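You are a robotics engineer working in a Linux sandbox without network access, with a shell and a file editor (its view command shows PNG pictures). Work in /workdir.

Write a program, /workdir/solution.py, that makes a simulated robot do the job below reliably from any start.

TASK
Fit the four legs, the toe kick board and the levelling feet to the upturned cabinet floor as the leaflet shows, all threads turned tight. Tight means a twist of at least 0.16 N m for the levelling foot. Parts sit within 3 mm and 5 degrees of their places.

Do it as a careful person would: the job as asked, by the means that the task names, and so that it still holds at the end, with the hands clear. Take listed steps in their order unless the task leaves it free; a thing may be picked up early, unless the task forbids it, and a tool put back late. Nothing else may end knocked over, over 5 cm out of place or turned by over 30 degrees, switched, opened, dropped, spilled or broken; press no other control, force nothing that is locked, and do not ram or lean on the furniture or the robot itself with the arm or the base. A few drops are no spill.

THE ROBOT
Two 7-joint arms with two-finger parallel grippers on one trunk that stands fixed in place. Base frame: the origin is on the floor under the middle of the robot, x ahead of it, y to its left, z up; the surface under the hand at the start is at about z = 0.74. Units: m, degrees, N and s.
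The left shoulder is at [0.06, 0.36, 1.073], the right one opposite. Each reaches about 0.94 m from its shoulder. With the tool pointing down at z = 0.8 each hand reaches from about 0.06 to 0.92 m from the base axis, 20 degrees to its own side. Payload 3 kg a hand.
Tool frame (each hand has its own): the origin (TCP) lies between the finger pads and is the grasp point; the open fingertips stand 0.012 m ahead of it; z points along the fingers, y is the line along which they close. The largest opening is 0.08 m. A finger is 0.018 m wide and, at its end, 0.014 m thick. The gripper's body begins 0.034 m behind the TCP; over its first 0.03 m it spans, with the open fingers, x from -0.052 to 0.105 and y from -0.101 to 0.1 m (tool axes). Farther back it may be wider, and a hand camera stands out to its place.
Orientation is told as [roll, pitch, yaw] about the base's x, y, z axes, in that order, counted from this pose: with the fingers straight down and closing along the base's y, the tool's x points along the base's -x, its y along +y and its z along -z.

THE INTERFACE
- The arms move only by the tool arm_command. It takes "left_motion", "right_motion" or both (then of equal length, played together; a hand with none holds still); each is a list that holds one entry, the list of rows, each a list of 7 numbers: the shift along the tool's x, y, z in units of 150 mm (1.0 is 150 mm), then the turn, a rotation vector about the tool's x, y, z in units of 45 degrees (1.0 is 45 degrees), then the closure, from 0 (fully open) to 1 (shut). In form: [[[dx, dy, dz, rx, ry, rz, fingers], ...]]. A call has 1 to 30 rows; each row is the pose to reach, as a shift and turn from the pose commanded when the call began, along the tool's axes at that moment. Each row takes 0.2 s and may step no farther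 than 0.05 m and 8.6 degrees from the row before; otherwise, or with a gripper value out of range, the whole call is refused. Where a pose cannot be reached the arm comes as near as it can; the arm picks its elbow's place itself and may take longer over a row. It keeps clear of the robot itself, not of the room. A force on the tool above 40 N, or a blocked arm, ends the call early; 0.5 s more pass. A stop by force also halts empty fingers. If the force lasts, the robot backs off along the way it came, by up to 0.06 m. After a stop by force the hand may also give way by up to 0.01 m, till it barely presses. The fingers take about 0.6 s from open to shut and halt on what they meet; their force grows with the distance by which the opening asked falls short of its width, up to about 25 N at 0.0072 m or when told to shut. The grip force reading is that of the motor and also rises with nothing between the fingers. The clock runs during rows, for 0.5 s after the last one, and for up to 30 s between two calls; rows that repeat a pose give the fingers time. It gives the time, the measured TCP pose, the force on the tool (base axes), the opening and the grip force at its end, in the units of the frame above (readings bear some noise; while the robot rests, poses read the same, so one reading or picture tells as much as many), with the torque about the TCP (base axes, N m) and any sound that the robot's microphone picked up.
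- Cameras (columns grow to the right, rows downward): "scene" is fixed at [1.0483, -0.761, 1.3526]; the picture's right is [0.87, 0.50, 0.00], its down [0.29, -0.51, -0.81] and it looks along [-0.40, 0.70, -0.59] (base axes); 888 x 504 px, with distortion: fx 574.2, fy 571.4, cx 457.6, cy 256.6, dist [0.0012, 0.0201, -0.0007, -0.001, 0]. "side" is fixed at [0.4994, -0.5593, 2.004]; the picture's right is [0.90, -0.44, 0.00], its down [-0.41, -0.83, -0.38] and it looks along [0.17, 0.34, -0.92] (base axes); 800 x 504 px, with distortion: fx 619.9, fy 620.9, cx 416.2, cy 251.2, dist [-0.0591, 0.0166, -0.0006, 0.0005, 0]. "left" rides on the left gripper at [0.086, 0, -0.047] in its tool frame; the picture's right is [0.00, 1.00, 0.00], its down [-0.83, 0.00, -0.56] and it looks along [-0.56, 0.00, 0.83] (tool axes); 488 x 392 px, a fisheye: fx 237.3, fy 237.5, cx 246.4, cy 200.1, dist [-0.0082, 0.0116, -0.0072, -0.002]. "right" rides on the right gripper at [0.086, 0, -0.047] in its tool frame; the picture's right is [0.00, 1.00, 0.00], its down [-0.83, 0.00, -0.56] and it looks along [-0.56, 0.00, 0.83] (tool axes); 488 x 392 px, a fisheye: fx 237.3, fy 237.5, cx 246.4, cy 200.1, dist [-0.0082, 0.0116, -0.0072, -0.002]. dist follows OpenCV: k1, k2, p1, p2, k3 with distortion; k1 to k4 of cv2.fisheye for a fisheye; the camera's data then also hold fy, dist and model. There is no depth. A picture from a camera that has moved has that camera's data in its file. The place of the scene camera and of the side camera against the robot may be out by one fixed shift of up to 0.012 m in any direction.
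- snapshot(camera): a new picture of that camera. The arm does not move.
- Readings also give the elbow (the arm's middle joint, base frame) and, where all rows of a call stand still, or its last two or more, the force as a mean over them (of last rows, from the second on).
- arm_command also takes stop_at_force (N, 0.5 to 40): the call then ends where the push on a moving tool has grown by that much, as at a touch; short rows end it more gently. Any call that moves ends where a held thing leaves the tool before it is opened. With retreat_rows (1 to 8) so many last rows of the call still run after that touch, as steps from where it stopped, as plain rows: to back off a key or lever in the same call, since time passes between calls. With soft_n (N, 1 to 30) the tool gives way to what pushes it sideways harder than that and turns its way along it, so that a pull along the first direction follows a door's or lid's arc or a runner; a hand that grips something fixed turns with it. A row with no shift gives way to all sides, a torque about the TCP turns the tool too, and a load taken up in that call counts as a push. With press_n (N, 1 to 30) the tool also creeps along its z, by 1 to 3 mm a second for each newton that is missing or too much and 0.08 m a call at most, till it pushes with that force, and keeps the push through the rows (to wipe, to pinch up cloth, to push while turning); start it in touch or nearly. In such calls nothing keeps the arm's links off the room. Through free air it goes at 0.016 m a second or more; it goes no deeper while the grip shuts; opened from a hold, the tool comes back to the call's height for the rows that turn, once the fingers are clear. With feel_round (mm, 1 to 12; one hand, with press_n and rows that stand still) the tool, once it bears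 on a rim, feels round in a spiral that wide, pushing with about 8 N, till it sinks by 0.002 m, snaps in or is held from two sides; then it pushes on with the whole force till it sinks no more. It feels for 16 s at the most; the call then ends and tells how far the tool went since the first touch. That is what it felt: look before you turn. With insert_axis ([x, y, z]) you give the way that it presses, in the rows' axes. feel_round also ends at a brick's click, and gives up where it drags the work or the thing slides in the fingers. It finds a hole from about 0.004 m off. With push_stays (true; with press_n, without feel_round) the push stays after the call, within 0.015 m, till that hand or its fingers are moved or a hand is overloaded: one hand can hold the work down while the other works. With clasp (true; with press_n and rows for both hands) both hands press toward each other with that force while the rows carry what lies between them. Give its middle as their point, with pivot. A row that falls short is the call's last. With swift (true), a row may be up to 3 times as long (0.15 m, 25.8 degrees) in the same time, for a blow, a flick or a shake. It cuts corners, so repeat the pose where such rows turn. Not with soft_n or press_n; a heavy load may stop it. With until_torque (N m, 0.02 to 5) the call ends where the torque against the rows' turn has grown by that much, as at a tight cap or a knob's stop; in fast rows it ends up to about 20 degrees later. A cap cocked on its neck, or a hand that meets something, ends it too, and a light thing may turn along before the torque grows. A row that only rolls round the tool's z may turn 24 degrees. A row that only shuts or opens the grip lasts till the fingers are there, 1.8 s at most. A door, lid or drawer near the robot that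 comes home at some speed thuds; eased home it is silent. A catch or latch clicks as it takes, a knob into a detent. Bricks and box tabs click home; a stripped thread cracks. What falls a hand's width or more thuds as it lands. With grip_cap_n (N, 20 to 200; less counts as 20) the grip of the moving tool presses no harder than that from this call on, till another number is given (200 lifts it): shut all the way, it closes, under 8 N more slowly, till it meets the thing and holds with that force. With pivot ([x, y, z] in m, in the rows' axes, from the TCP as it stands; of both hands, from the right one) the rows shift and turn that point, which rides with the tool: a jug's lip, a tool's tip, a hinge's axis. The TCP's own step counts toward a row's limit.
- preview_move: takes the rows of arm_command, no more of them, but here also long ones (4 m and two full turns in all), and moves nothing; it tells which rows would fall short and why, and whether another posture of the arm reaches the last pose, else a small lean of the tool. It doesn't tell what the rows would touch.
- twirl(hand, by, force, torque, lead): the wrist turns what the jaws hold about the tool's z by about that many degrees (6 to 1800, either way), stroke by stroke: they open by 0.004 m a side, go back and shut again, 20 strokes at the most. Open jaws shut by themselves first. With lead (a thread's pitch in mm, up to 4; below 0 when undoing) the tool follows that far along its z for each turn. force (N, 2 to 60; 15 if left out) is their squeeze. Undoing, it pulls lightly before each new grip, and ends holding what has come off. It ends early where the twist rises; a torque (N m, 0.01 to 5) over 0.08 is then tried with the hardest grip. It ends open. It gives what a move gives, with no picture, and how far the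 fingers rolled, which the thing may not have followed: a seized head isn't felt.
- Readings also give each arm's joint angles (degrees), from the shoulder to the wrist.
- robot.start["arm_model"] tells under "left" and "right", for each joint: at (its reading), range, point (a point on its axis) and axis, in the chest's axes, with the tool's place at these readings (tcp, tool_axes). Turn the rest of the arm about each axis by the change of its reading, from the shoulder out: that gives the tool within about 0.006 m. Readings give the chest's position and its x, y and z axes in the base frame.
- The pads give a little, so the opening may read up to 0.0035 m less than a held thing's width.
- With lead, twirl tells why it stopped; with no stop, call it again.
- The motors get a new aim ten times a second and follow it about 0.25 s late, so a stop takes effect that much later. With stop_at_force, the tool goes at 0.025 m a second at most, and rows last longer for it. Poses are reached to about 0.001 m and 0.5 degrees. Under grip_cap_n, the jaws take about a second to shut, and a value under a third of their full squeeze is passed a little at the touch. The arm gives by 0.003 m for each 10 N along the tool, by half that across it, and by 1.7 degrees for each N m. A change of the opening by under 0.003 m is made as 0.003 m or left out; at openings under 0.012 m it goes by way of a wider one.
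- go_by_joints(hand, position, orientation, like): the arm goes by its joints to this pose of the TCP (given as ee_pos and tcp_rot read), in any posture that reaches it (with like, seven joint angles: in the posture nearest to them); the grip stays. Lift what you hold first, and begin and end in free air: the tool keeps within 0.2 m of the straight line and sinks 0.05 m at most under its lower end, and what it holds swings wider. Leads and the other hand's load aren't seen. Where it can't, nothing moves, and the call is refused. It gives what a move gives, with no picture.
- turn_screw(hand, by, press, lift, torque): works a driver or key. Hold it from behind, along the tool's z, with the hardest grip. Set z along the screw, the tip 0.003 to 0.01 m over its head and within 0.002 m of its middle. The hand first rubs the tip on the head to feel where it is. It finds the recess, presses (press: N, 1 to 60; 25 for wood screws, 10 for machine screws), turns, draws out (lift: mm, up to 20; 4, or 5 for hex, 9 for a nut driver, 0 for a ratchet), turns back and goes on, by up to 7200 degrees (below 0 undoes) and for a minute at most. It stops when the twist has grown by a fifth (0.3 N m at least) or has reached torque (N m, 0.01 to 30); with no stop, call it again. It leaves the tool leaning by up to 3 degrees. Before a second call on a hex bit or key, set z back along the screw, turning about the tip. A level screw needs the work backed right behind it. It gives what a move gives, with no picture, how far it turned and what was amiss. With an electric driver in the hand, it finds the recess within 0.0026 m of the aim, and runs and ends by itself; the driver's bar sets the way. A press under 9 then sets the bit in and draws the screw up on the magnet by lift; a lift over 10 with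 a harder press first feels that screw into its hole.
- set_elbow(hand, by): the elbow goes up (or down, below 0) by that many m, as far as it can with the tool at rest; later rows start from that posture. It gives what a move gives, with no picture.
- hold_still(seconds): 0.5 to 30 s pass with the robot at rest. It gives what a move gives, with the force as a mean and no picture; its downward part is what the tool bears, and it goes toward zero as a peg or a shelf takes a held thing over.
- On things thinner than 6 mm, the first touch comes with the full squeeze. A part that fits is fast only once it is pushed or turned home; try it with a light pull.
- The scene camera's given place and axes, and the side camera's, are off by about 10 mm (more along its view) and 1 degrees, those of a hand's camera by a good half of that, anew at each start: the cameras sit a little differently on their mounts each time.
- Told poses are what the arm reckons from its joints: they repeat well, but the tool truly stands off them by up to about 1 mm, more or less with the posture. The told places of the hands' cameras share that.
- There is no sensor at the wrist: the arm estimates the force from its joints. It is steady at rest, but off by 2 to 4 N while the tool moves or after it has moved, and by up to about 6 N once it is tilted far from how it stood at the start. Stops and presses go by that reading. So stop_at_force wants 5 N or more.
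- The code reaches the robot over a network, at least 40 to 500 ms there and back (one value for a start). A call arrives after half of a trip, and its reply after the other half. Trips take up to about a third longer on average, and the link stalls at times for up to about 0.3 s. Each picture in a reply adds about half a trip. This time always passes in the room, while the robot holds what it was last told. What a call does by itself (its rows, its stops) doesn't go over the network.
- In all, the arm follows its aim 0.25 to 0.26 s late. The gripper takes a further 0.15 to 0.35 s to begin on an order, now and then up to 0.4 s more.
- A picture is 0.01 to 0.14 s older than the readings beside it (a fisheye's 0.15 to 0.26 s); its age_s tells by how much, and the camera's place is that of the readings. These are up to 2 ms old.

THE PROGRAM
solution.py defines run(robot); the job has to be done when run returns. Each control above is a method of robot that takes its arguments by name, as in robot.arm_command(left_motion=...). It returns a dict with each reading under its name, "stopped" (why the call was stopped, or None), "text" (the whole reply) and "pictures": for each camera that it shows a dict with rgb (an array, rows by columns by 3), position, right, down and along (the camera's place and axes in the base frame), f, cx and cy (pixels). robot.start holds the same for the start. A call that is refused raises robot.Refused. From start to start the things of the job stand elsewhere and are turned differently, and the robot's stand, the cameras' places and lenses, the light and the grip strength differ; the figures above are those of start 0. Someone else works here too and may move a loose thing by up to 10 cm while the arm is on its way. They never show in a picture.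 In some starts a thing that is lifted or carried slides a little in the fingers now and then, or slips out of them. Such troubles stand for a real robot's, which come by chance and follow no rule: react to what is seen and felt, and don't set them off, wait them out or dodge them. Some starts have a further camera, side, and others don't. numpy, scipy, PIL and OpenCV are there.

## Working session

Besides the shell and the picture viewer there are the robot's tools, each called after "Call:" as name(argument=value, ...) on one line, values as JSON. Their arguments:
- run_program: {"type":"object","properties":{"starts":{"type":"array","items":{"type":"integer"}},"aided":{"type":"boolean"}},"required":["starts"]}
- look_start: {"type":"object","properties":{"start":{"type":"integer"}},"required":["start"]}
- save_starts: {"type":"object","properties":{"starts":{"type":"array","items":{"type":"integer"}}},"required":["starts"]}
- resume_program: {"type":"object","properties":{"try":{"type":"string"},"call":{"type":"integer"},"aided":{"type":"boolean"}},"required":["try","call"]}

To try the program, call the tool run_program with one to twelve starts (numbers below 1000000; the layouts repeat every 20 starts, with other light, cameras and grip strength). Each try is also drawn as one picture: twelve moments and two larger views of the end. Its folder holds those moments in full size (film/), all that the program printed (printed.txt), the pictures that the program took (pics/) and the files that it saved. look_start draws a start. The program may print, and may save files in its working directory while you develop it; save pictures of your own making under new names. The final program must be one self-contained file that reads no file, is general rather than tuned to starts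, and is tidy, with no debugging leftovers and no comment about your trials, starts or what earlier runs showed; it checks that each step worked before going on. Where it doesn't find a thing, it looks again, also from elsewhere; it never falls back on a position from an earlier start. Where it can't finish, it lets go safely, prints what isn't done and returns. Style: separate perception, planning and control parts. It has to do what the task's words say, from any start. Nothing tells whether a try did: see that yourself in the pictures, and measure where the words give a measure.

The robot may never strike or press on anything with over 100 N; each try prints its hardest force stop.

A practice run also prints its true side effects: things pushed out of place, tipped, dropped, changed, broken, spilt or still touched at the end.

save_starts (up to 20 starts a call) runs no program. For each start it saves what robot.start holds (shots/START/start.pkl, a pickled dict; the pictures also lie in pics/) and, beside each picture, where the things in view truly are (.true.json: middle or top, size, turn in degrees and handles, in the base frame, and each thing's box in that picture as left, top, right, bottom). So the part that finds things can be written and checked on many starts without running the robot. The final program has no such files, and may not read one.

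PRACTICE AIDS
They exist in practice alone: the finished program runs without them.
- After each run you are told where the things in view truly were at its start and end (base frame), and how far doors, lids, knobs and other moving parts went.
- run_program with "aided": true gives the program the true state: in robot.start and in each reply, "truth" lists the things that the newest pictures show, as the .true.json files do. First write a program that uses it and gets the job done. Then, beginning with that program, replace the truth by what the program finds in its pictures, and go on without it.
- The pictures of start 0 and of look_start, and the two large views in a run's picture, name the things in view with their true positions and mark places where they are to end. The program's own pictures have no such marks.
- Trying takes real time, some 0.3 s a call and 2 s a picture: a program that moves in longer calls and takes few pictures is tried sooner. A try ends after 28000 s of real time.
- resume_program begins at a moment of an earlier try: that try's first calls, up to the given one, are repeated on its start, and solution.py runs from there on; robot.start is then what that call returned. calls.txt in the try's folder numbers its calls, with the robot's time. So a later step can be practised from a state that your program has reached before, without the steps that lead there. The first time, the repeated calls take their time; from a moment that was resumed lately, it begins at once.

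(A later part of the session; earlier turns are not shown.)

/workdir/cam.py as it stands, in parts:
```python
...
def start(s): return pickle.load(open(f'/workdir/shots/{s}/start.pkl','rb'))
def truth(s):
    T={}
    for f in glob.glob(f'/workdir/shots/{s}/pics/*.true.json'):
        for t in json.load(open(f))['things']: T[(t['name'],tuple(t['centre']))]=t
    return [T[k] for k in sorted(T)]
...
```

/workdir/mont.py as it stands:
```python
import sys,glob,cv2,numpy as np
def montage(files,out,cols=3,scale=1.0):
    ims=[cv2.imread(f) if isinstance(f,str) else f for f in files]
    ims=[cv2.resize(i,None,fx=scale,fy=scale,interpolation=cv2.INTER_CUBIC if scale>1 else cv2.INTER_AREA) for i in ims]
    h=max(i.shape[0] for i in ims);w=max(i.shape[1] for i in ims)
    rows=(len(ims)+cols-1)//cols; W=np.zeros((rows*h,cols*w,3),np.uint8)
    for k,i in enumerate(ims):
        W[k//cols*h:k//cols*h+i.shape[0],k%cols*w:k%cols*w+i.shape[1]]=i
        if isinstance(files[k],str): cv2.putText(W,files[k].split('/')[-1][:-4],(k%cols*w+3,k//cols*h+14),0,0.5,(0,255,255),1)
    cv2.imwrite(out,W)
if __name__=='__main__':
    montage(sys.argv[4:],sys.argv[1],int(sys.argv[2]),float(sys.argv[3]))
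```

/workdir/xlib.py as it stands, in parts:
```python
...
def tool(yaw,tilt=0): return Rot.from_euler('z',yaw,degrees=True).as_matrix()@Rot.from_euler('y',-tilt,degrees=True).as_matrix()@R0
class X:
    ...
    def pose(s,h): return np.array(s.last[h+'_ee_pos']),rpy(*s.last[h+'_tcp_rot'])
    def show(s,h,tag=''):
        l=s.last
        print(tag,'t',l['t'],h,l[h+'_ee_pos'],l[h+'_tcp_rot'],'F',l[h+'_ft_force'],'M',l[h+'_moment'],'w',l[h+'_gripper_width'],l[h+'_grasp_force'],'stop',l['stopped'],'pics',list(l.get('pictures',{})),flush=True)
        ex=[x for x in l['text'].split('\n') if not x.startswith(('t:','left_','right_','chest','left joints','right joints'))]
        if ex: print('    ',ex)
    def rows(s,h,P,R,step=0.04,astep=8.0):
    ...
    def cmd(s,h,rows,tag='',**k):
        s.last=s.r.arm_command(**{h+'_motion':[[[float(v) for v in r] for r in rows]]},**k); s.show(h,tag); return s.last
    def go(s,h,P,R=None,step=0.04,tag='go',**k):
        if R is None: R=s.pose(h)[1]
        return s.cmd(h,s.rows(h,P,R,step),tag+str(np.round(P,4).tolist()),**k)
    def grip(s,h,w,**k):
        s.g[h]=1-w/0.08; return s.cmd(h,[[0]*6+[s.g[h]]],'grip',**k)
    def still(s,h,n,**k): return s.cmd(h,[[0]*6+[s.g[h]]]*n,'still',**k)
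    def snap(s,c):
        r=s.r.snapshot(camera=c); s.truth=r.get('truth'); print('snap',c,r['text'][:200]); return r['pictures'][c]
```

View /workdir/pics/m.png

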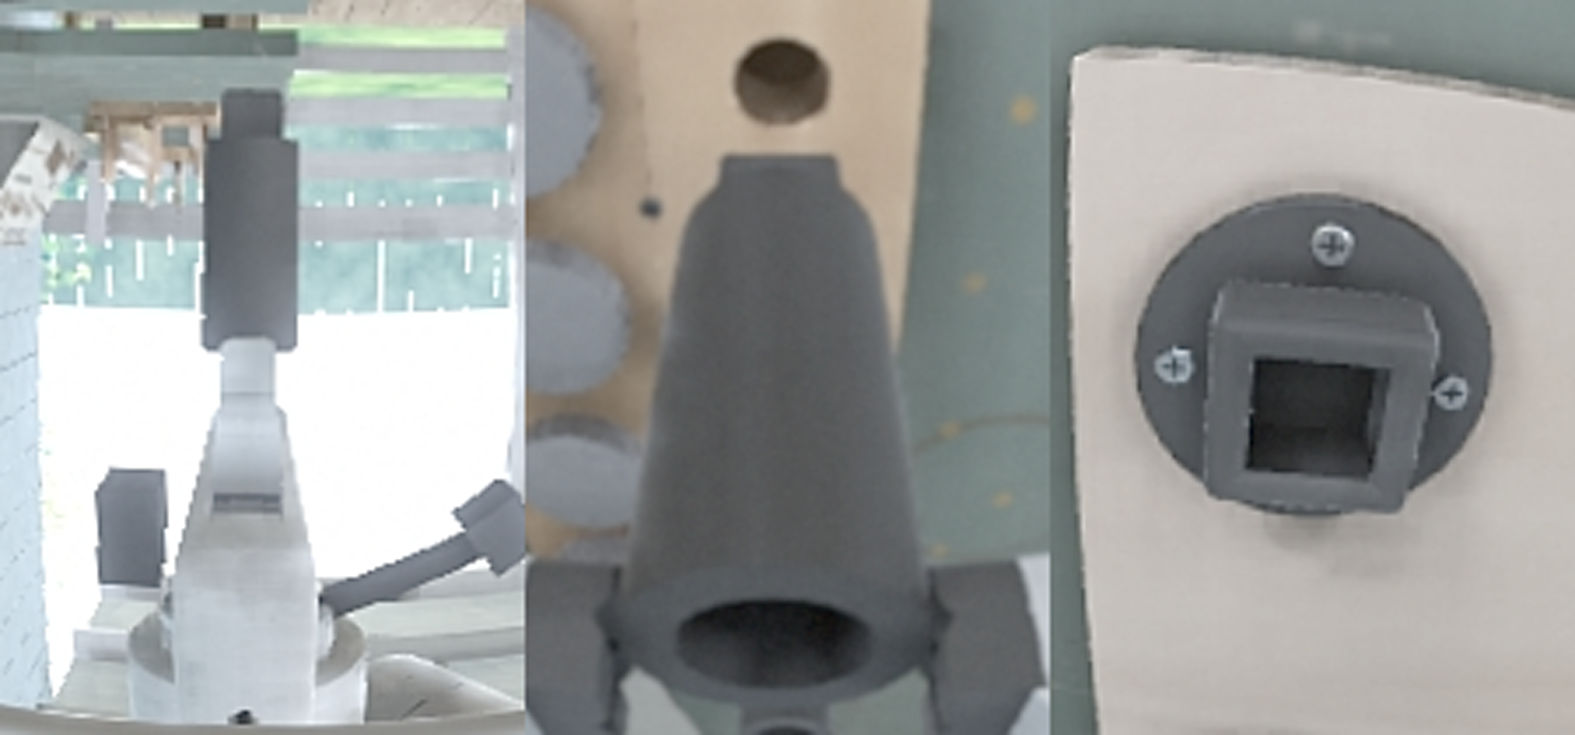

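```bash
cd /workdir; python3 - <<'EOF'
s=open('xlib.py').read()
s=s.replace("""        if ex: print('    ',ex)""","""        ex=[e for e in ex if not e.startswith('stopped in')]
        if ex: print('    ',ex)""").replace("'stop',l['stopped'],'pics',list(l.get('pictures',{}))","(l['stopped'] or '')[:90]").replace("print('snap',c,r['text'][:200]); ","")
s+='''    def rel(s,h,d,n=1,tag='rel',**k):
        r=s.pose(h)[1]; d=r.T@np.array(d,float)
        return s.cmd(h,[list(d*i/n/0.15)+[0,0,0,s.g[h]] for i in range(1,n+1)],tag,**k)
    def hold(s,h,t):
        s.last=s.r.hold_still(seconds=t); s.show(h,'hold')
    def things(s,name,c='side'):
        s.snap(c); T=[t for t in (s.truth['things'] if isinstance(s.truth,dict) else s.truth) if name in t['name']]
        print('   truth',[(t['centre'],t['yaw'],t['tilt']) for t in T]); return T
'''
open('xlib.py','w').write(s)
EOF
cat > exp2.py <<'EOF'
def run(robot):
    x=X(robot); L='left';Rr='right'
    x.go(L,[0.655,0.135,0.9],tool(0))
    x.hold(L,0.5);x.hold(L,0.5);x.still(L,1);x.still(L,1);x.still(L,3)
    x.rel(L,[0,0,-0.08],3); x.hold(L,0.5)
    x.grip(L,0); x.hold(L,0.5)
    for i in range(5): x.rel(L,[0,0,0.005])
    x.snap(L)
    x.rel(L,[0,0,0.06],3); x.snap(L)
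    x.hold(L,3); x.snap(L)
    x.things('leg','scene')
    # drag floor
    a=np.radians(-95); ex=np.array([np.cos(a),np.sin(a),0]); ey=np.array([-np.sin(a),np.cos(a),0]); c=np.array([0.773,-0.177,0])
    s=c+0.106*ex-0.076*ey
    x.go(Rr,s+[0,0,0.85],tool(-5)); x.go(Rr,s+[0,0,0.778],tool(-5)); x.grip(Rr,0); x.snap(Rr)
    for i in range(3): x.rel(Rr,[-0.005,0,0])
    x.rel(Rr,[-0.055,0,0],6); x.still(Rr,3)
    x.grip(Rr,0.08); x.rel(Rr,[0,0,0.12],3)
    x.go(Rr,[0.5,-0.4,1.0],tool(0))
    f=x.things('floor','scene')[0]
    a=np.radians(f['yaw']); ex=np.array([np.cos(a),np.sin(a),0]); ey=np.array([-np.sin(a),np.cos(a),0]); c=np.array(f['centre'])*[1,1,0]
    s=c-0.106*ex-0.076*ey
    x.go(L,s+[0,0,0.92],tool(f['yaw']+90)); x.snap(L); x.go(L,s+[0,0,0.87],tool(f['yaw']+90)); x.snap(L)
    x.rel(L,[0,0,-0.05],3,stop_at_force=6); x.snap(L)
    x.still(L,3,press_n=10,feel_round=5)
    x.snap(L); x.things('leg','scene')
    x.still(L,8,press_n=28); x.snap(L);x.things('leg','scene')
EOF
cat xlib.py exp2.py > solution.py
```

```text
(no output)
```

Call:
run_program(starts=[0], aided=true)

```text
start 0: the program ran to its end; ended at 65 s after 46 calls; force stops 0; side effects: cl leg1 is still touched; picture: runs/006_start0/film.png
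truly, at the start (base frame, m): cabinet floor middle [0.773, -0.177, 0.76], turned -95.0 degrees; cabinet leg middle [0.655, 0.135, 0.798], turned -90.0 degrees; cabinet leg middle [0.725, 0.135, 0.798], turned -90.0 degrees; cabinet leg middle [0.795, 0.135, 0.798], turned -90.0 degrees; cabinet leg middle [0.865, 0.135, 0.798], turned -90.0 degrees; toe kick board middle [0.76, -0.472, 0.794], turned -180.0 degrees; levelling foot middle [0.655, 0.065, 0.765], turned -90.0 degrees; levelling foot middle [0.725, 0.065, 0.765], turned -90.0 degrees; levelling foot middle [0.795, 0.065, 0.765], turned -90.0 degrees; levelling foot middle [0.865, 0.065, 0.765], turned -90.0 degrees
truly, at the end (base frame, m): cabinet floor middle [0.71, -0.18, 0.76], turned -96.0 degrees; cabinet leg middle [0.65, -0.069, 0.809], turned -96.0 degrees; cabinet leg middle [0.725, 0.135, 0.798], turned -90.0 degrees; cabinet leg middle [0.795, 0.135, 0.798], turned -90.0 degrees; cabinet leg middle [0.865, 0.135, 0.798], turned -90.0 degrees; toe kick board middle [0.76, -0.472, 0.794], turned -180.0 degrees; levelling foot middle [0.655, 0.065, 0.765], turned -90.0 degrees; levelling foot middle [0.725, 0.065, 0.765], turned -90.0 degrees; levelling foot middle [0.795, 0.065, 0.765], turned -90.0 degrees; levelling foot middle [0.865, 0.065, 0.765], turned -90.0 degrees; leaflet middle [1.089, -0.144, 0.873], turned -80.0 degrees
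]
go[0.6881, -0.276, 0.85] t 23.9 right [0.6877, -0.2758, 0.8504] [-0.1, 0.2, -4.9] F [-0.3, 0.8, 0.1] M [-0.27, -0.1, -0.16] w 0.08 0.1 
go[0.6881, -0.276, 0.778] t 24.9 right [0.689, -0.2763, 0.7775] [-0.1, 0.0, -5.0] F [0.8, 1.5, -0.6] M [-0.55, 0.11, -0.07] w 0.08 0.1 
grip t 26.9 right [0.6889, -0.2758, 0.7778] [0.1, -0.2, -5.1] F [1.2, 1.4, -0.8] M [-0.88, -0.1, -0.43] w 0.0369 25.1 
rel t 27.9 right [0.6851, -0.2764, 0.7778] [0.1, -0.3, -5.4] F [4.4, 0.5, -1.3] M [0.1, -0.07, -0.12] w 0.0369 24.9 
rel t 28.8 right [0.6797, -0.2764, 0.7777] [0.0, -0.3, -5.6] F [5.1, 1.2, -1.6] M [-0.61, 0.07, -0.31] w 0.0369 25.0 
rel t 29.6 right [0.6744, -0.2766, 0.7776] [0.0, -0.4, -5.7] F [4.4, 1.0, -1.4] M [-0.11, 0.21, -0.37] w 0.0369 25.3 
rel t 31.5 right [0.6189, -0.2774, 0.7767] [0.0, -0.3, -6.0] F [1.5, 0.4, -0.9] M [-0.49, -0.22, -0.68] w 0.0372 25.2 
still t 32.7 right [0.6188, -0.2774, 0.7768] [0.0, -0.3, -6.0] F [1.1, -0.5, -0.8] M [-0.03, 0.04, -0.5] w 0.0372 24.7 
grip t 34.5 right [0.6188, -0.2773, 0.7782] [0.0, -0.3, -5.1] F [-0.8, 0.8, -0.7] M [-0.46, -0.17, -0.2] w 0.0797 0.0 
rel t 35.9 right [0.6181, -0.2768, 0.8985] [0.0, -0.3, -5.1] F [-0.4, 0.1, 0.4] M [-0.21, -0.15, -0.03] w 0.0797 0.1 
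go[0.5, -0.4, 1.0] t 37.5 right [0.5004, -0.4005, 0.9993] [-0.1, 0.0, -0.2] F [1.0, 1.0, -1.0] M [-0.25, -0.06, 0.05] w 0.0797 0.1 
   truth [([0.708, -0.182, 0.76], -97.0, 0)]
go[0.6455, -0.0675, 0.92] t 39.6 left [0.6461, -0.0678, 0.9199] [0.0, 0.1, -6.8] F [-0.8, 1.2, -0.6] M [-0.3, 0.05, 0.03] w 0.0341 24.6 
go[0.6455, -0.0675, 0.87] t 40.9 left [0.6452, -0.0674, 0.871] [0.1, -0.3, -7.3] F [-0.5, 1.5, -0.5] M [-0.42, -0.02, 0.07] w 0.0341 25.2 
rel t 43.8 left [0.6455, -0.0681, 0.8299] [-0.3, -0.6, -7.2] F [0.7, -1.2, 0.8] M [-0.38, -0.16, 0.1] w 0.0341 25.5 stopped in row 3 (left hand): the force on the tool changed by as much as was asked; the c
still t 61.3 left [0.652, -0.0694, 0.8292] [0.7, -0.2, -10.3] F [-0.1, 8.1, 7.5] M [-0.05, 0.06, -0.12] w 0.0338 24.6 
     ['the left tool went since the first touch: [0.0063, -0.0012, -0.0008]']
   truth [([0.65, -0.069, 0.809], -96.0, 4), ([0.725, 0.135, 0.798], -90.0, 0), ([0.795, 0.135, 0.798], -90.0, 0), ([0.865, 0.135, 0.798], -90.0, 0)]
still t 64.0 left [0.6522, -0.0703, 0.8287] [0.5, -0.6, -10.2] F [-6.1, 11.8, 26.8] M [0.06, 0.16, -0.09] w 0.0338 24.7 
   truth [([0.65, -0.069, 0.809], -96.0, 5), ([0.725, 0.135, 0.798], -90.0, 0), ([0.795, 0.135, 0.798], -90.0, 0), ([0.865, 0.135, 0.798], -90.0, 0)]
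```

```bash
cd /workdir; head -20 runs/006_start0/printed.txt | cut -c1-200; python3 mont.py pics/m.png 3 1.0 $(ls runs/006_start0/pics/*.png | grep -v 000_ | grep -v scene | head -9)
```

```text
go[0.655, 0.135, 0.9] t 1.4 left [0.6559, 0.1351, 0.8997] [0.1, 0.2, 0.0] F [-0.5, 1.0, 0.0] M [-0.03, -0.05, 0.21] w 0.08 0.1 
hold t 2.6 left [0.6555, 0.1352, 0.9002] [0.0, 0.0, 0.0] F [-0.6, 1.4, -0.7] M [-0.14, 0.0, 0.16] w 0.08 0.0 
hold t 3.7 left [0.6555, 0.1352, 0.9002] [0.0, 0.0, 0.0] F [-0.8, 1.5, -0.7] M [-0.15, -0.02, 0.16] w 0.08 0.1 
still t 4.6 left [0.6555, 0.1352, 0.9002] [0.0, 0.0, 0.0] F [-0.6, 1.6, -0.6] M [-0.17, -0.01, 0.16] w 0.08 0.0 
still t 5.4 left [0.6555, 0.1352, 0.9002] [0.0, 0.0, 0.0] F [-0.6, 1.6, -0.6] M [-0.17, 0.0, 0.15] w 0.08 0.0 
still t 6.7 left [0.6555, 0.1352, 0.9002] [0.0, 0.0, 0.0] F [-0.6, 1.5, -0.5] M [-0.16, -0.01, 0.16] w 0.08 0.0 
rel t 8.1 left [0.6557, 0.1351, 0.8197] [0.0, 0.0, 0.0] F [-0.1, 0.7, 0.3] M [-0.36, 0.08, -0.01] w 0.08 0.0 
hold t 9.2 left [0.6556, 0.1352, 0.8199] [0.0, 0.0, 0.0] F [-0.4, 0.6, 0.5] M [-0.35, 0.05, 0.0] w 0.08 0.1 
grip t 10.9 left [0.6556, 0.1351, 0.8199] [0.0, 0.0, 0.0] F [-0.4, 0.4, 0.6] M [-0.33, 0.06, 0.0] w 0.0341 24.6 
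hold t 12.0 left [0.6556, 0.1351, 0.8199] [0.0, 0.0, 0.0] F [-0.3, 0.5, 0.5] M [-0.34, 0.06, -0.01] w 0.0341 25.3 
rel t 12.9 left [0.6555, 0.1352, 0.8245] [0.0, 0.0, 0.0] F [-1.4, 1.2, -1.7] M [-0.34, 0.06, -0.08] w 0.0341 25.2 
rel t 13.7 left [0.6552, 0.1354, 0.8297] [0.0, 0.0, 0.0] F [-1.0, 0.5, -1.0] M [-0.15, 0.04, -0.19] w 0.0341 25.5 
rel t 14.6 left [0.6552, 0.1354, 0.835] [0.0, 0.0, 0.0] F [-0.1, 1.5, -0.5] M [-0.2, 0.09, -0.14] w 0.0341 25.2 
rel t 15.4 left [0.6553, 0.1354, 0.8398] [0.0, 0.0, 0.0] F [0.4, 1.7, -0.7] M [-0.47, 0.08, -0.16] w 0.0341 25.2 
rel t 16.3 left [0.6552, 0.1353, 0.8448] [0.0, 0.0, 0.0] F [0.3, 3.0, -1.7] M [-0.4, 0.06, -0.16] w 0.0341 25.1 
rel t 17.8 left [0.655, 0.1354, 0.9046] [0.0, 0.1, 0.0] F [0.2, -0.1, -0.6] M [-0.13, 0.16, -0.06] w 0.0341 25.1 
hold t 21.6 left [0.6551, 0.1353, 0.9049] [0.0, 0.0, 0.0] F [0.1, -0.1, 0.0] M [-0.12, 0.18, -0.07] w 0.0341 25.5 
   truth [([0.655, 0.135, 0.883], -90.0, 0), ([0.725, 0.135, 0.798], -90.0, 0), ([0.795, 0.135, 0.798], -90.0, 0), ([0.865, 0.135, 0.798], -90.0, 0)]
go[0.6881, -0.276, 0.85] t 23.9 right [0.6877, -0.2758, 0.8504] [-0.1, 0.2, -4.9] F [-0.3, 0.8, 0.1] M [-0.27, -0.1, -0.16] w 0.08 0.1 
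go[0.6881, -0.276, 0.778] t 24.9 right [0.689, -0.2763, 0.7775] [-0.1, 0.0, -5.0] F [0.8, 1.5, -0.6] M [-0.55, 0.11, -0.07] w 0.08 0.1 
```

View /workdir/pics/m.png

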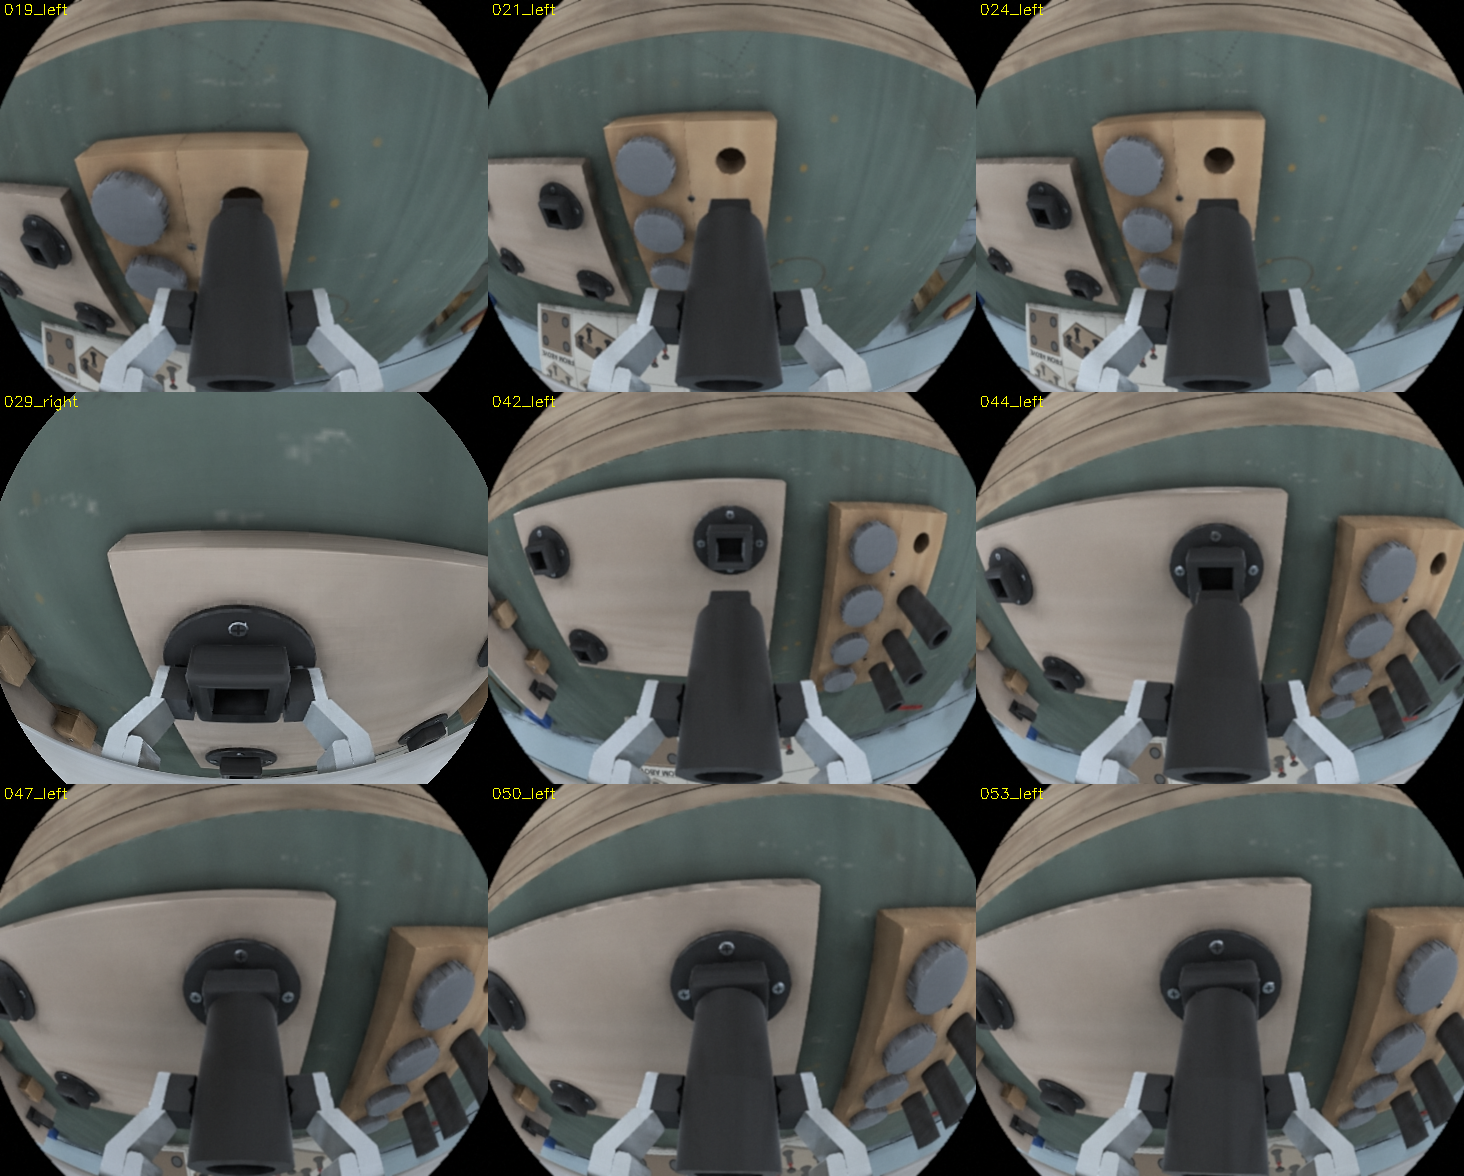

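```bash
cd /workdir
cat >> xlib.py <<'EOF'
    def at(s,h,P,R=None,step=0.04,fix=True):
        if R is None: R=s.pose(h)[1]
        for i in range(2 if fix else 1):
            rows=s.rows(h,P,R,step); rows=rows+[rows[-1]]*3
            s.last=s.r.arm_command(**{h+'_motion':[[[float(v) for v in r] for r in rows]]})
            if s.last['stopped']: break
        s.show(h,'at'+str(np.round(P,4).tolist()))
def frame(f):
    a=np.radians(f['yaw']); return np.array(f['centre'])*[1,1,0],np.array([np.cos(a),np.sin(a),0]),np.array([-np.sin(a),np.cos(a),0])
Z=np.array([0,0,1.]);L='left';Rr='right'
EOF
cat > exp3.py <<'EOF'
def run(robot):
    x=X(robot)
    f=[t for t in robot.start['truth'] if 'floor' in t['name']][0]; c,ex,ey=frame(f)
    s=c+0.106*ex-0.076*ey
    x.at(Rr,s+0.85*Z,tool(f['yaw']+90),fix=False); x.at(Rr,s+0.778*Z,fix=False); x.grip(Rr,0)
    x.at(Rr,[0.624,-0.316,0.778],tool(0),step=0.01)
    x.grip(Rr,0.08); x.rel(Rr,[0,0,0.15],4); x.at(Rr,[0.55,-0.4,1.0],fix=False)
    f=x.things('floor','scene')[0]
    for k,(h,xl,hd,tl,sx,sy) in enumerate([(Rr,0.655,0,0,1,1),(Rr,0.725,25,14,1,-1),(L,0.795,-20,15,-1,1),(L,0.865,-20,15,-1,-1)]):
        c,ex,ey=frame(f)
        x.at(h,[xl,0.135,0.92],tool(hd,tl)); x.snap(h); x.at(h,[xl,0.135,0.822],tool(hd,tl),step=0.025); x.grip(h,0)
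        x.rel(h,[0,0,0.025],5); x.at(h,[xl,0.135,0.97],fix=False); x.snap(h)
        s=c+sx*0.106*ex+sy*0.076*ey; R=tool(hd+f['yaw']+90,tl)
        x.at(h,s+0.97*Z,R,fix=False); x.at(h,s+0.865*Z,R); x.snap(h)
        x.rel(h,[0,0,-0.05],3,stop_at_force=6); x.things('leg','scene')
        if k==0:
            x.rel(h,[0,0,0.01],2); x.rel(h,[0,0,-0.02],2,stop_at_force=6)
        x.rel(h,[0,0,-0.012],2,stop_at_force=20); x.still(h,3); x.things('leg','scene')
        for i in range(3): x.rel(h,[0,0,0.004])
        x.things('leg','scene')
        x.rel(h,[0,0,-0.02],2,stop_at_force=6)
        x.grip(h,0.08); x.rel(h,[0,0,0.15],4); x.snap(h)
        if k%2: x.at(h,[0.55,0.35 if h==L else -0.4,1.0],tool(0),fix=False)
        f=x.things('floor','scene')[0]
    x.things('leg','scene')
    x.at(Rr,[0.76,-0.5,0.92],tool(0)); x.snap(Rr)
EOF
cat xlib.py exp3.py > solution.py
```

```text
(no output)
```

Call:
run_program(starts=[0], aided=true)

```text
start 0: the program ran to its end; ended at 160 s after 125 calls; force stops 0; side effects: none; picture: runs/007_start0/film.png
truly, at the start (base frame, m): cabinet floor middle [0.773, -0.177, 0.76], turned -95.0 degrees; cabinet leg middle [0.655, 0.135, 0.798], turned -90.0 degrees; cabinet leg middle [0.725, 0.135, 0.798], turned -90.0 degrees; cabinet leg middle [0.795, 0.135, 0.798], turned -90.0 degrees; cabinet leg middle [0.865, 0.135, 0.798], turned -90.0 degrees; toe kick board middle [0.76, -0.472, 0.794], turned -180.0 degrees; levelling foot middle [0.655, 0.065, 0.765], turned -90.0 degrees; levelling foot middle [0.725, 0.065, 0.765], turned -90.0 degrees; levelling foot middle [0.795, 0.065, 0.765], turned -90.0 degrees; levelling foot middle [0.865, 0.065, 0.765], turned -90.0 degrees
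truly, at the end (base frame, m): cabinet floor middle [0.703, -0.211, 0.76], turned -90.0 degrees; cabinet leg middle [0.655, 0.135, 0.798], turned -90.0 degrees; cabinet leg middle [0.725, 0.135, 0.798], turned -90.0 degrees; cabinet leg middle [0.778, -0.106, 0.808], turned -90.0 degrees; cabinet leg middle [0.628, -0.105, 0.808], turned -90.0 degrees; toe kick board middle [0.76, -0.472, 0.794], turned -180.0 degrees; levelling foot middle [0.655, 0.065, 0.765], turned -90.0 degrees; levelling foot middle [0.725, 0.065, 0.765], turned -90.0 degrees; levelling foot middle [0.795, 0.065, 0.765], turned -90.0 degrees; levelling foot middle [0.865, 0.065, 0.765], turned -90.0 degrees
 F [-0.4, 0.3, -0.8] M [-0.36, -0.04, 0.18] w 0.0335 24.8 
at[0.628, -0.105, 0.97] t 135.0 left [0.6278, -0.1046, 0.9705] [0.1, -14.8, -20.2] F [0.9, 1.1, -0.8] M [-0.3, -0.06, 0.01] w 0.0335 25.1 
at[0.628, -0.105, 0.865] t 138.3 left [0.6278, -0.1055, 0.8654] [-0.2, -15.1, -20.1] F [-0.3, 1.1, 0.2] M [-0.25, -0.04, 0.03] w 0.0335 24.9 
rel t 141.0 left [0.629, -0.1053, 0.8318] [0.2, -15.9, -20.3] F [3.5, 1.2, 1.3] M [-0.26, -0.07, 0.12] w 0.0335 24.9 stopped in row 3 (left hand): the force on the tool changed by as much as was asked; the c
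   truth [([0.655, 0.135, 0.798], -90.0, 0), ([0.725, 0.135, 0.798], -90.0, 0), ([0.78, -0.107, 0.808], -90.0, 0), ([0.629, -0.105, 0.808], -90.0, 1)]
rel t 142.3 left [0.6299, -0.1055, 0.8315] [0.0, -15.5, -20.2] F [-1.0, 4.1, 19.3] M [0.11, 0.17, 0.17] w 0.0335 25.3 
still t 143.6 left [0.63, -0.1057, 0.8315] [-0.1, -15.8, -20.1] F [0.0, 3.4, 20.6] M [-0.09, 0.18, 0.0] w 0.0335 25.0 
   truth [([0.655, 0.135, 0.798], -90.0, 0), ([0.725, 0.135, 0.798], -90.0, 0), ([0.78, -0.107, 0.808], -90.0, 0), ([0.629, -0.106, 0.808], -90.0, 0)]
rel t 144.7 left [0.6299, -0.1058, 0.8315] [-0.1, -15.8, -20.1] F [2.9, 1.6, 13.7] M [-0.02, 0.09, 0.01] w 0.0335 25.2 
rel t 145.5 left [0.6299, -0.1057, 0.8315] [-0.1, -15.8, -20.1] F [2.7, 0.0, 7.4] M [-0.13, -0.1, 0.13] w 0.0335 24.8 
rel t 146.4 left [0.6291, -0.1052, 0.8317] [0.0, -15.6, -20.1] F [3.0, -0.4, 0.6] M [-0.26, -0.11, 0.1] w 0.0335 24.6 
   truth [([0.655, 0.135, 0.798], -90.0, 0), ([0.725, 0.135, 0.798], -90.0, 0), ([0.779, -0.106, 0.808], -90.0, 0), ([0.629, -0.105, 0.808], -90.0, 0)]
rel t 147.7 left [0.6291, -0.1052, 0.8316] [0.0, -15.7, -20.1] F [0.5, 1.0, 1.6] M [-0.15, 0.1, 0.09] w 0.0335 24.8 stopped in row 1 (left hand): the force on the tool changed by as much as was asked; the c
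grip t 149.6 left [0.628, -0.105, 0.8313] [0.1, -15.1, -20.3] F [0.4, 0.2, 1.1] M [-0.3, 0.01, 0.0] w 0.0797 0.0 
rel t 151.0 left [0.6277, -0.1045, 0.9815] [0.1, -15.1, -20.4] F [-0.1, 0.7, 0.4] M [-0.34, 0.04, -0.07] w 0.0797 0.0 
at[0.55, 0.35, 1.0] t 154.9 left [0.5485, 0.3493, 0.9996] [-0.1, 0.0, 0.1] F [-0.1, 0.6, -0.7] M [-0.17, -0.05, 0.0] w 0.0797 0.0 
   truth [([0.703, -0.211, 0.76], -90.0, 0)]
   truth [([0.655, 0.135, 0.798], -90.0, 0), ([0.725, 0.135, 0.798], -90.0, 0), ([0.778, -0.106, 0.808], -90.0, 0), ([0.628, -0.105, 0.808], -90.0, 0)]
at[0.76, -0.5, 0.92] t 159.5 right [0.7599, -0.4997, 0.9201] [-0.1, 0.2, -0.1] F [0.0, 0.8, -1.8] M [-0.54, -0.01, -0.05] w 0.08 0.1
```

```bash
cd /workdir; head -64 runs/007_start0/printed.txt | grep -v truth | sed 's/ M \[[^]]*\]//' | cut -c1-170 | sed -n '1,56p'; python3 mont.py pics/m.png 4 0.8 $(ls runs/007_start0/pics/*.png | grep -v 000_ | grep -v scene | head -12)
```

```text
at[0.6881, -0.276, 0.85] t 2.2 right [0.6883, -0.2761, 0.8502] [0.0, -0.1, -5.0] F [1.1, 0.7, 1.1] w 0.08 0.0 
at[0.6881, -0.276, 0.778] t 3.9 right [0.6871, -0.276, 0.7781] [0.0, -0.1, -5.0] F [-1.2, -0.3, -2.0] w 0.08 0.1 
grip t 5.5 right [0.6871, -0.2759, 0.7782] [0.0, -0.1, -5.1] F [-1.5, 0.2, -1.4] w 0.0369 24.6 
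at[0.624, -0.316, 0.778] t 10.6 right [0.6241, -0.3163, 0.7777] [-0.2, 0.1, -0.4] F [0.7, -1.2, -1.1] w 0.0369 24.6 
grip t 12.8 right [0.6241, -0.3156, 0.7786] [0.1, 0.2, 0.8] F [-0.3, -0.3, -1.2] w 0.08 0.1 
rel t 14.2 right [0.6236, -0.3159, 0.9289] [0.1, 0.1, 0.7] F [0.3, 1.1, -0.4] w 0.08 0.0 
at[0.55, -0.4, 1.0] t 16.3 right [0.5496, -0.4, 0.9999] [0.1, 0.2, 0.8] F [-0.1, 1.6, -1.1] w 0.08 0.0 
at[0.655, 0.135, 0.92] t 22.0 right [0.6503, 0.106, 0.9243] [0.0, -0.2, 0.1] F [0.7, 0.4, -0.3] w 0.08 0.1 
     ['right hand out of reach, approached as far as the arm can: row 1 (row 1: the arm would meet the other arm; short by 0.029 m and 0.0 degrees)']
at[0.655, 0.135, 0.822] t 25.2 right [0.6514, 0.1122, 0.9037] [0.1, -0.2, 0.1] F [1.0, 2.2, -0.7] w 0.08 0.1 
     ['right hand out of reach, approached as far as the arm can: row 1 (row 1: the arm would meet the other arm; short by 0.021 m and 0.0 degrees)']
grip t 26.8 right [0.6514, 0.1122, 0.9038] [0.1, -0.2, 0.1] F [1.2, 1.9, -0.5] w 0.0 19.6 
rel t 28.5 right [0.652, 0.1118, 0.9285] [0.1, -0.2, 0.1] F [1.2, 0.1, -2.0] w 0.0 20.1 
at[0.655, 0.135, 0.97] t 30.1 right [0.6586, 0.1294, 0.9588] [1.4, -2.9, 2.4] F [4.7, -16.2, -21.7] w 0.0 19.5 
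at[0.78, -0.317, 0.97] t 34.0 right [0.7565, -0.3154, 0.9873] [-1.5, 2.4, -2.4] F [0.0, -0.3, -0.8] w 0.0 19.4 
at[0.78, -0.317, 0.865] t 37.5 right [0.7796, -0.3171, 0.8649] [0.0, 0.3, -0.2] F [0.0, -0.7, 0.1] w 0.0 19.8 
rel t 40.4 right [0.7804, -0.3172, 0.8153] [0.0, 0.3, -0.1] F [-0.2, 0.3, -0.8] w 0.0 19.6 
rel t 41.7 right [0.7804, -0.3173, 0.8254] [0.0, 0.3, -0.2] F [-0.9, 1.0, -1.2] w 0.0 19.4 
rel t 43.1 right [0.7803, -0.3176, 0.805] [0.0, 0.3, -0.2] F [-0.1, 0.5, -1.2] w 0.0 19.8 
rel t 44.2 right [0.7804, -0.3176, 0.7932] [0.0, 0.3, -0.1] F [-0.8, -0.6, -1.0] w 0.0 19.9 
still t 45.5 right [0.7804, -0.3177, 0.7934] [0.0, 0.3, -0.2] F [-0.8, -0.5, -1.4] w 0.0 19.7 
rel t 46.6 right [0.7801, -0.3177, 0.7973] [0.0, 0.3, -0.2] F [-1.1, 0.0, -1.2] w 0.0 19.3 
rel t 47.4 right [0.7799, -0.3176, 0.8014] [0.0, 0.3, -0.2] F [-1.3, 0.2, -0.8] w 0.0 19.5 
rel t 48.3 right [0.7806, -0.3174, 0.8051] [0.0, 0.3, -0.2] F [-1.1, 0.6, -1.6] w 0.0 19.5 
rel t 50.1 right [0.7805, -0.3182, 0.7924] [0.0, 0.3, -0.2] F [0.0, 2.4, -0.1] w 0.0 20.2 stopped in row 2 (right hand): the force on the tool changed by as much as was a
grip t 51.8 right [0.7808, -0.3176, 0.7924] [0.1, 0.0, -0.2] F [-0.3, 0.9, 0.9] w 0.08 0.0 
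rel t 53.4 right [0.7804, -0.3168, 0.9424] [0.1, 0.0, -0.2] F [-0.4, -0.2, 0.1] w 0.08 0.1 
at[0.725, 0.135, 0.92] t 57.9 right [0.7256, 0.1164, 0.9196] [0.2, -13.3, 24.1] F [0.4, 0.3, 1.2] w 0.08 0.0 
     ['right hand out of reach, approached as far as the arm can: row 1 (row 1: the arm would meet the other arm; short by 0.017 m and 1.0 degrees)']
at[0.725, 0.135, 0.822] t 59.8 right [0.7254, 0.1166, 0.918] [0.2, -13.3, 24.1] F [0.6, 0.6, 0.7] w 0.08 0.0 
     ['right hand out of reach, approached as far as the arm can: row 1 (row 1: the arm would meet the other arm; short by 0.024 m and 0.0 degrees)']
grip t 61.4 right [0.7254, 0.1166, 0.918] [0.2, -13.3, 24.1] F [0.6, 0.8, 0.7] w 0.0 19.8 
rel t 63.1 right [0.7257, 0.1165, 0.943] [0.2, -13.3, 24.1] F [1.4, 0.8, 0.1] w 0.0 19.7 
at[0.725, 0.135, 0.97] t 64.5 right [0.7242, 0.1351, 0.9694] [0.2, -13.2, 24.1] F [-0.5, 0.1, 0.0] w 0.0 19.7 
at[0.628, -0.317, 0.97] t 68.4 right [0.6298, -0.3163, 0.9712] [-0.4, -14.4, 25.3] F [0.6, -0.7, 0.7] w 0.0 19.8 
at[0.628, -0.317, 0.865] t 71.7 right [0.6279, -0.3171, 0.8649] [0.0, -13.9, 24.7] F [0.4, -0.2, 0.2] w 0.0 20.0 
rel t 74.6 right [0.6282, -0.317, 0.8142] [0.0, -13.8, 24.7] F [-0.5, -0.3, 0.9] w 0.0 19.9 
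rel t 76.0 right [0.6278, -0.3167, 0.8024] [0.0, -13.9, 24.7] F [0.3, 1.0, 1.6] w 0.0 19.2 
still t 77.2 right [0.6276, -0.3167, 0.8024] [0.0, -13.9, 24.7] F [0.3, 0.9, 1.7] w 0.0 19.6 
rel t 78.3 right [0.628, -0.3175, 0.8072] [0.0, -13.8, 24.7] F [0.3, 1.3, 1.6] w 0.0 19.4 
rel t 79.2 right [0.6279, -0.3173, 0.8111] [0.0, -13.8, 24.7] F [-0.7, 1.1, 1.6] w 0.0 19.8 
rel t 80.0 right [0.6281, -0.3174, 0.8146] [0.0, -13.9, 24.7] F [-0.8, 1.3, 1.2] w 0.0 19.4 
rel t 81.7 right [0.628, -0.3167, 0.7949] [0.1, -13.9, 24.7] F [1.4, -1.1, 0.2] w 0.0 19.3 
grip t 83.1 right [0.628, -0.3167, 0.7948] [0.0, -13.9, 24.7] F [1.4, -0.9, 0.4] w 0.08 0.1 
rel t 84.6 right [0.6279, -0.3176, 0.9444] [0.0, -13.8, 24.6] F [0.9, -0.3, -0.6] w 0.08 0.0 
at[0.55, -0.4, 1.0] t 86.9 right [0.5499, -0.4, 1.0008] [0.1, -0.1, 0.3] F [0.6, -0.3, -0.6] w 0.08 0.0 
at[0.795, 0.135, 0.92] t 91.2 left [0.7955, 0.1352, 0.9205] [-0.1, -14.9, -19.6] F [-0.7, 1.0, -0.3] w 0.08 0.1 
at[0.795, 0.135, 0.822] t 94.9 left [0.7954, 0.1349, 0.8221] [0.3, -15.1, -20.2] F [-0.2, 0.3, 1.0] w 0.08 0.0 
grip t 96.4 left [0.7952, 0.1346, 0.8221] [0.1, -14.9, -20.2] F [-0.2, 0.8, 0.7] w 0.0335 24.5 
rel t 98.0 left [0.7947, 0.1352, 0.8468] [0.0, -14.9, -20.2] F [-0.5, 1.6, -1.0] w 0.0335 25.2 
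at[0.795, 0.135, 0.97] t 100.1 left [0.7947, 0.1353, 0.9705] [0.0, -14.9, -20.2] F [-0.1, 1.5, -0.4] w 0.0335 24.8 
at[0.78, -0.105, 0.97] t 102.5 left [0.7805, -0.0971, 0.9711] [-0.2, -15.2, -20.0] F [-0.8, 1.5, 0.2] w 0.0335 24.7 
     ['left hand out of reach, approached as far as the arm can: row 7 (row 7: the arm is stretched; short by 0.008 m and 0.0 degrees)']
at[0.78, -0.105, 0.865] t 106.0 left [0.7794, -0.1046, 0.8649] [-0.1, -15.0, -20.0] F [0.1, 1.7, -0.7] w 0.0335 24.6 
rel t 107.1 left [0.7793, -0.1046, 0.865] [-0.1, -15.0, -20.0] F [0.1, 1.7, -0.7] w 0.0335 24.7 
```

View /workdir/pics/m.png

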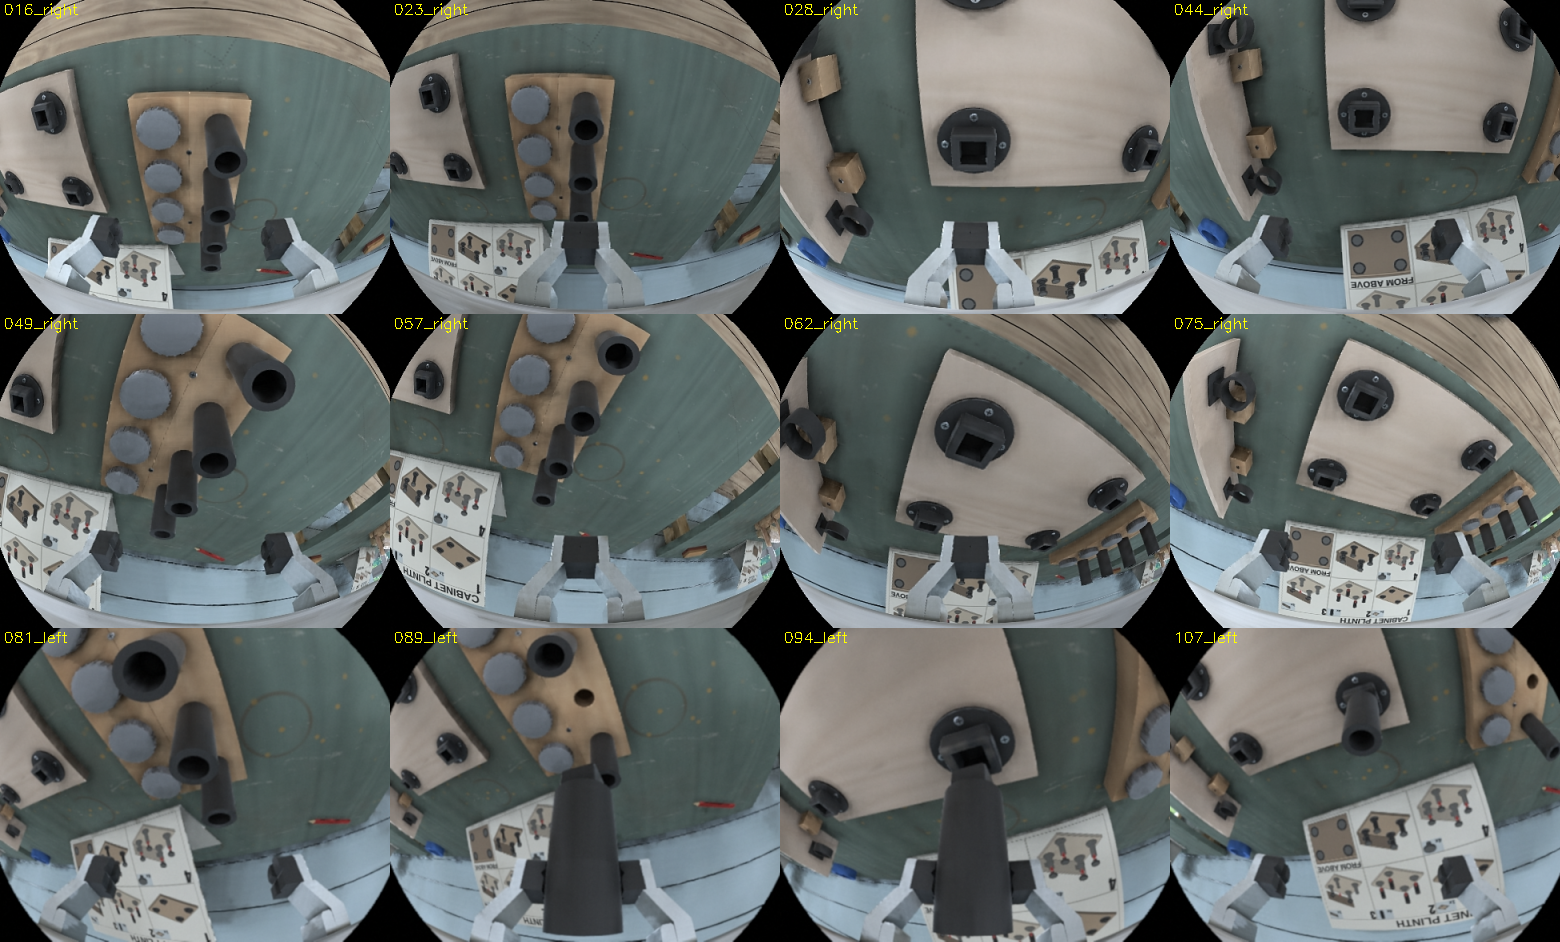

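```bash
cd /workdir
sed -i "s/'M',l\[h+'_moment'\],/'Mz',l[h+'_moment'][2],/" xlib.py
cat > exp3.py <<'EOF'
def run(robot):
    x=X(robot)
    x.at(L,[0.5,0.45,1.05],fix=False)
    f=[t for t in robot.start['truth'] if 'floor' in t['name']][0]; c,ex,ey=frame(f)
    s=c+0.106*ex-0.076*ey
    x.at(Rr,s+0.85*Z,tool(f['yaw']+90),fix=False); x.at(Rr,s+0.778*Z,fix=False); x.grip(Rr,0)
    x.at(Rr,[0.624,-0.316,0.778],tool(0),step=0.01)
    x.grip(Rr,0.08); x.rel(Rr,[0,0,0.15],4); x.at(Rr,[0.55,-0.4,1.0],fix=False)
    f=x.things('floor','scene')[0]
    for k,(h,xl,hd,tl,sx,sy) in enumerate([(Rr,0.655,0,0,1,1),(Rr,0.725,25,14,1,-1),(L,0.795,-20,15,-1,1),(L,0.865,-20,15,-1,-1)]):
        c,ex,ey=frame(f)
        x.at(h,[xl,0.135,0.92],tool(hd,tl)); x.at(h,[xl,0.135,0.822],tool(hd,tl),step=0.025); x.grip(h,0)
        x.rel(h,[0,0,0.025],5); x.at(h,[xl,0.135,0.94],fix=False)
        s=c+sx*0.106*ex+sy*0.076*ey; R=tool(hd+f['yaw']+90,tl)
        x.at(h,s+0.94*Z,R,fix=False); x.at(h,s+0.865*Z,R); x.snap(h)
        x.rel(h,[0,0,-0.05],3,stop_at_force=6)
        x.rel(h,[0,0,-0.012],2,stop_at_force=20)
        if k==0:
            x.rel(h,[0,0,0.012])
            for i in range(3): x.rel(h,[0,0,0.002])
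            x.things('leg','scene')
            x.rel(h,[0,0,-0.02],2,stop_at_force=6)
        else: x.rel(h,[0,0,0.007])
        x.grip(h,0.08); x.rel(h,[0,0,0.12],4)
        if k%2: x.at(h,[0.5,0.45 if h==L else -0.4,1.0],tool(0),fix=False)
        f=x.things('floor','scene')[0]
    x.things('leg','scene')
    x.at(Rr,[0.76,-0.5,0.92],tool(0)); x.snap(Rr)
    x.at(Rr,[0.76,-0.5,0.822],tool(0)); x.snap(Rr); x.grip(Rr,0); x.snap(Rr)
    x.rel(Rr,[0,0,0.03],5); x.at(Rr,[0.76,-0.5,0.95],fix=False); x.snap(Rr)
    x.at(Rr,[0.7,-0.4,0.96],tool(90)); x.snap(Rr); x.things('board','scene')
EOF
cat xlib.py exp3.py > solution.py
```

```text
(no output)
```

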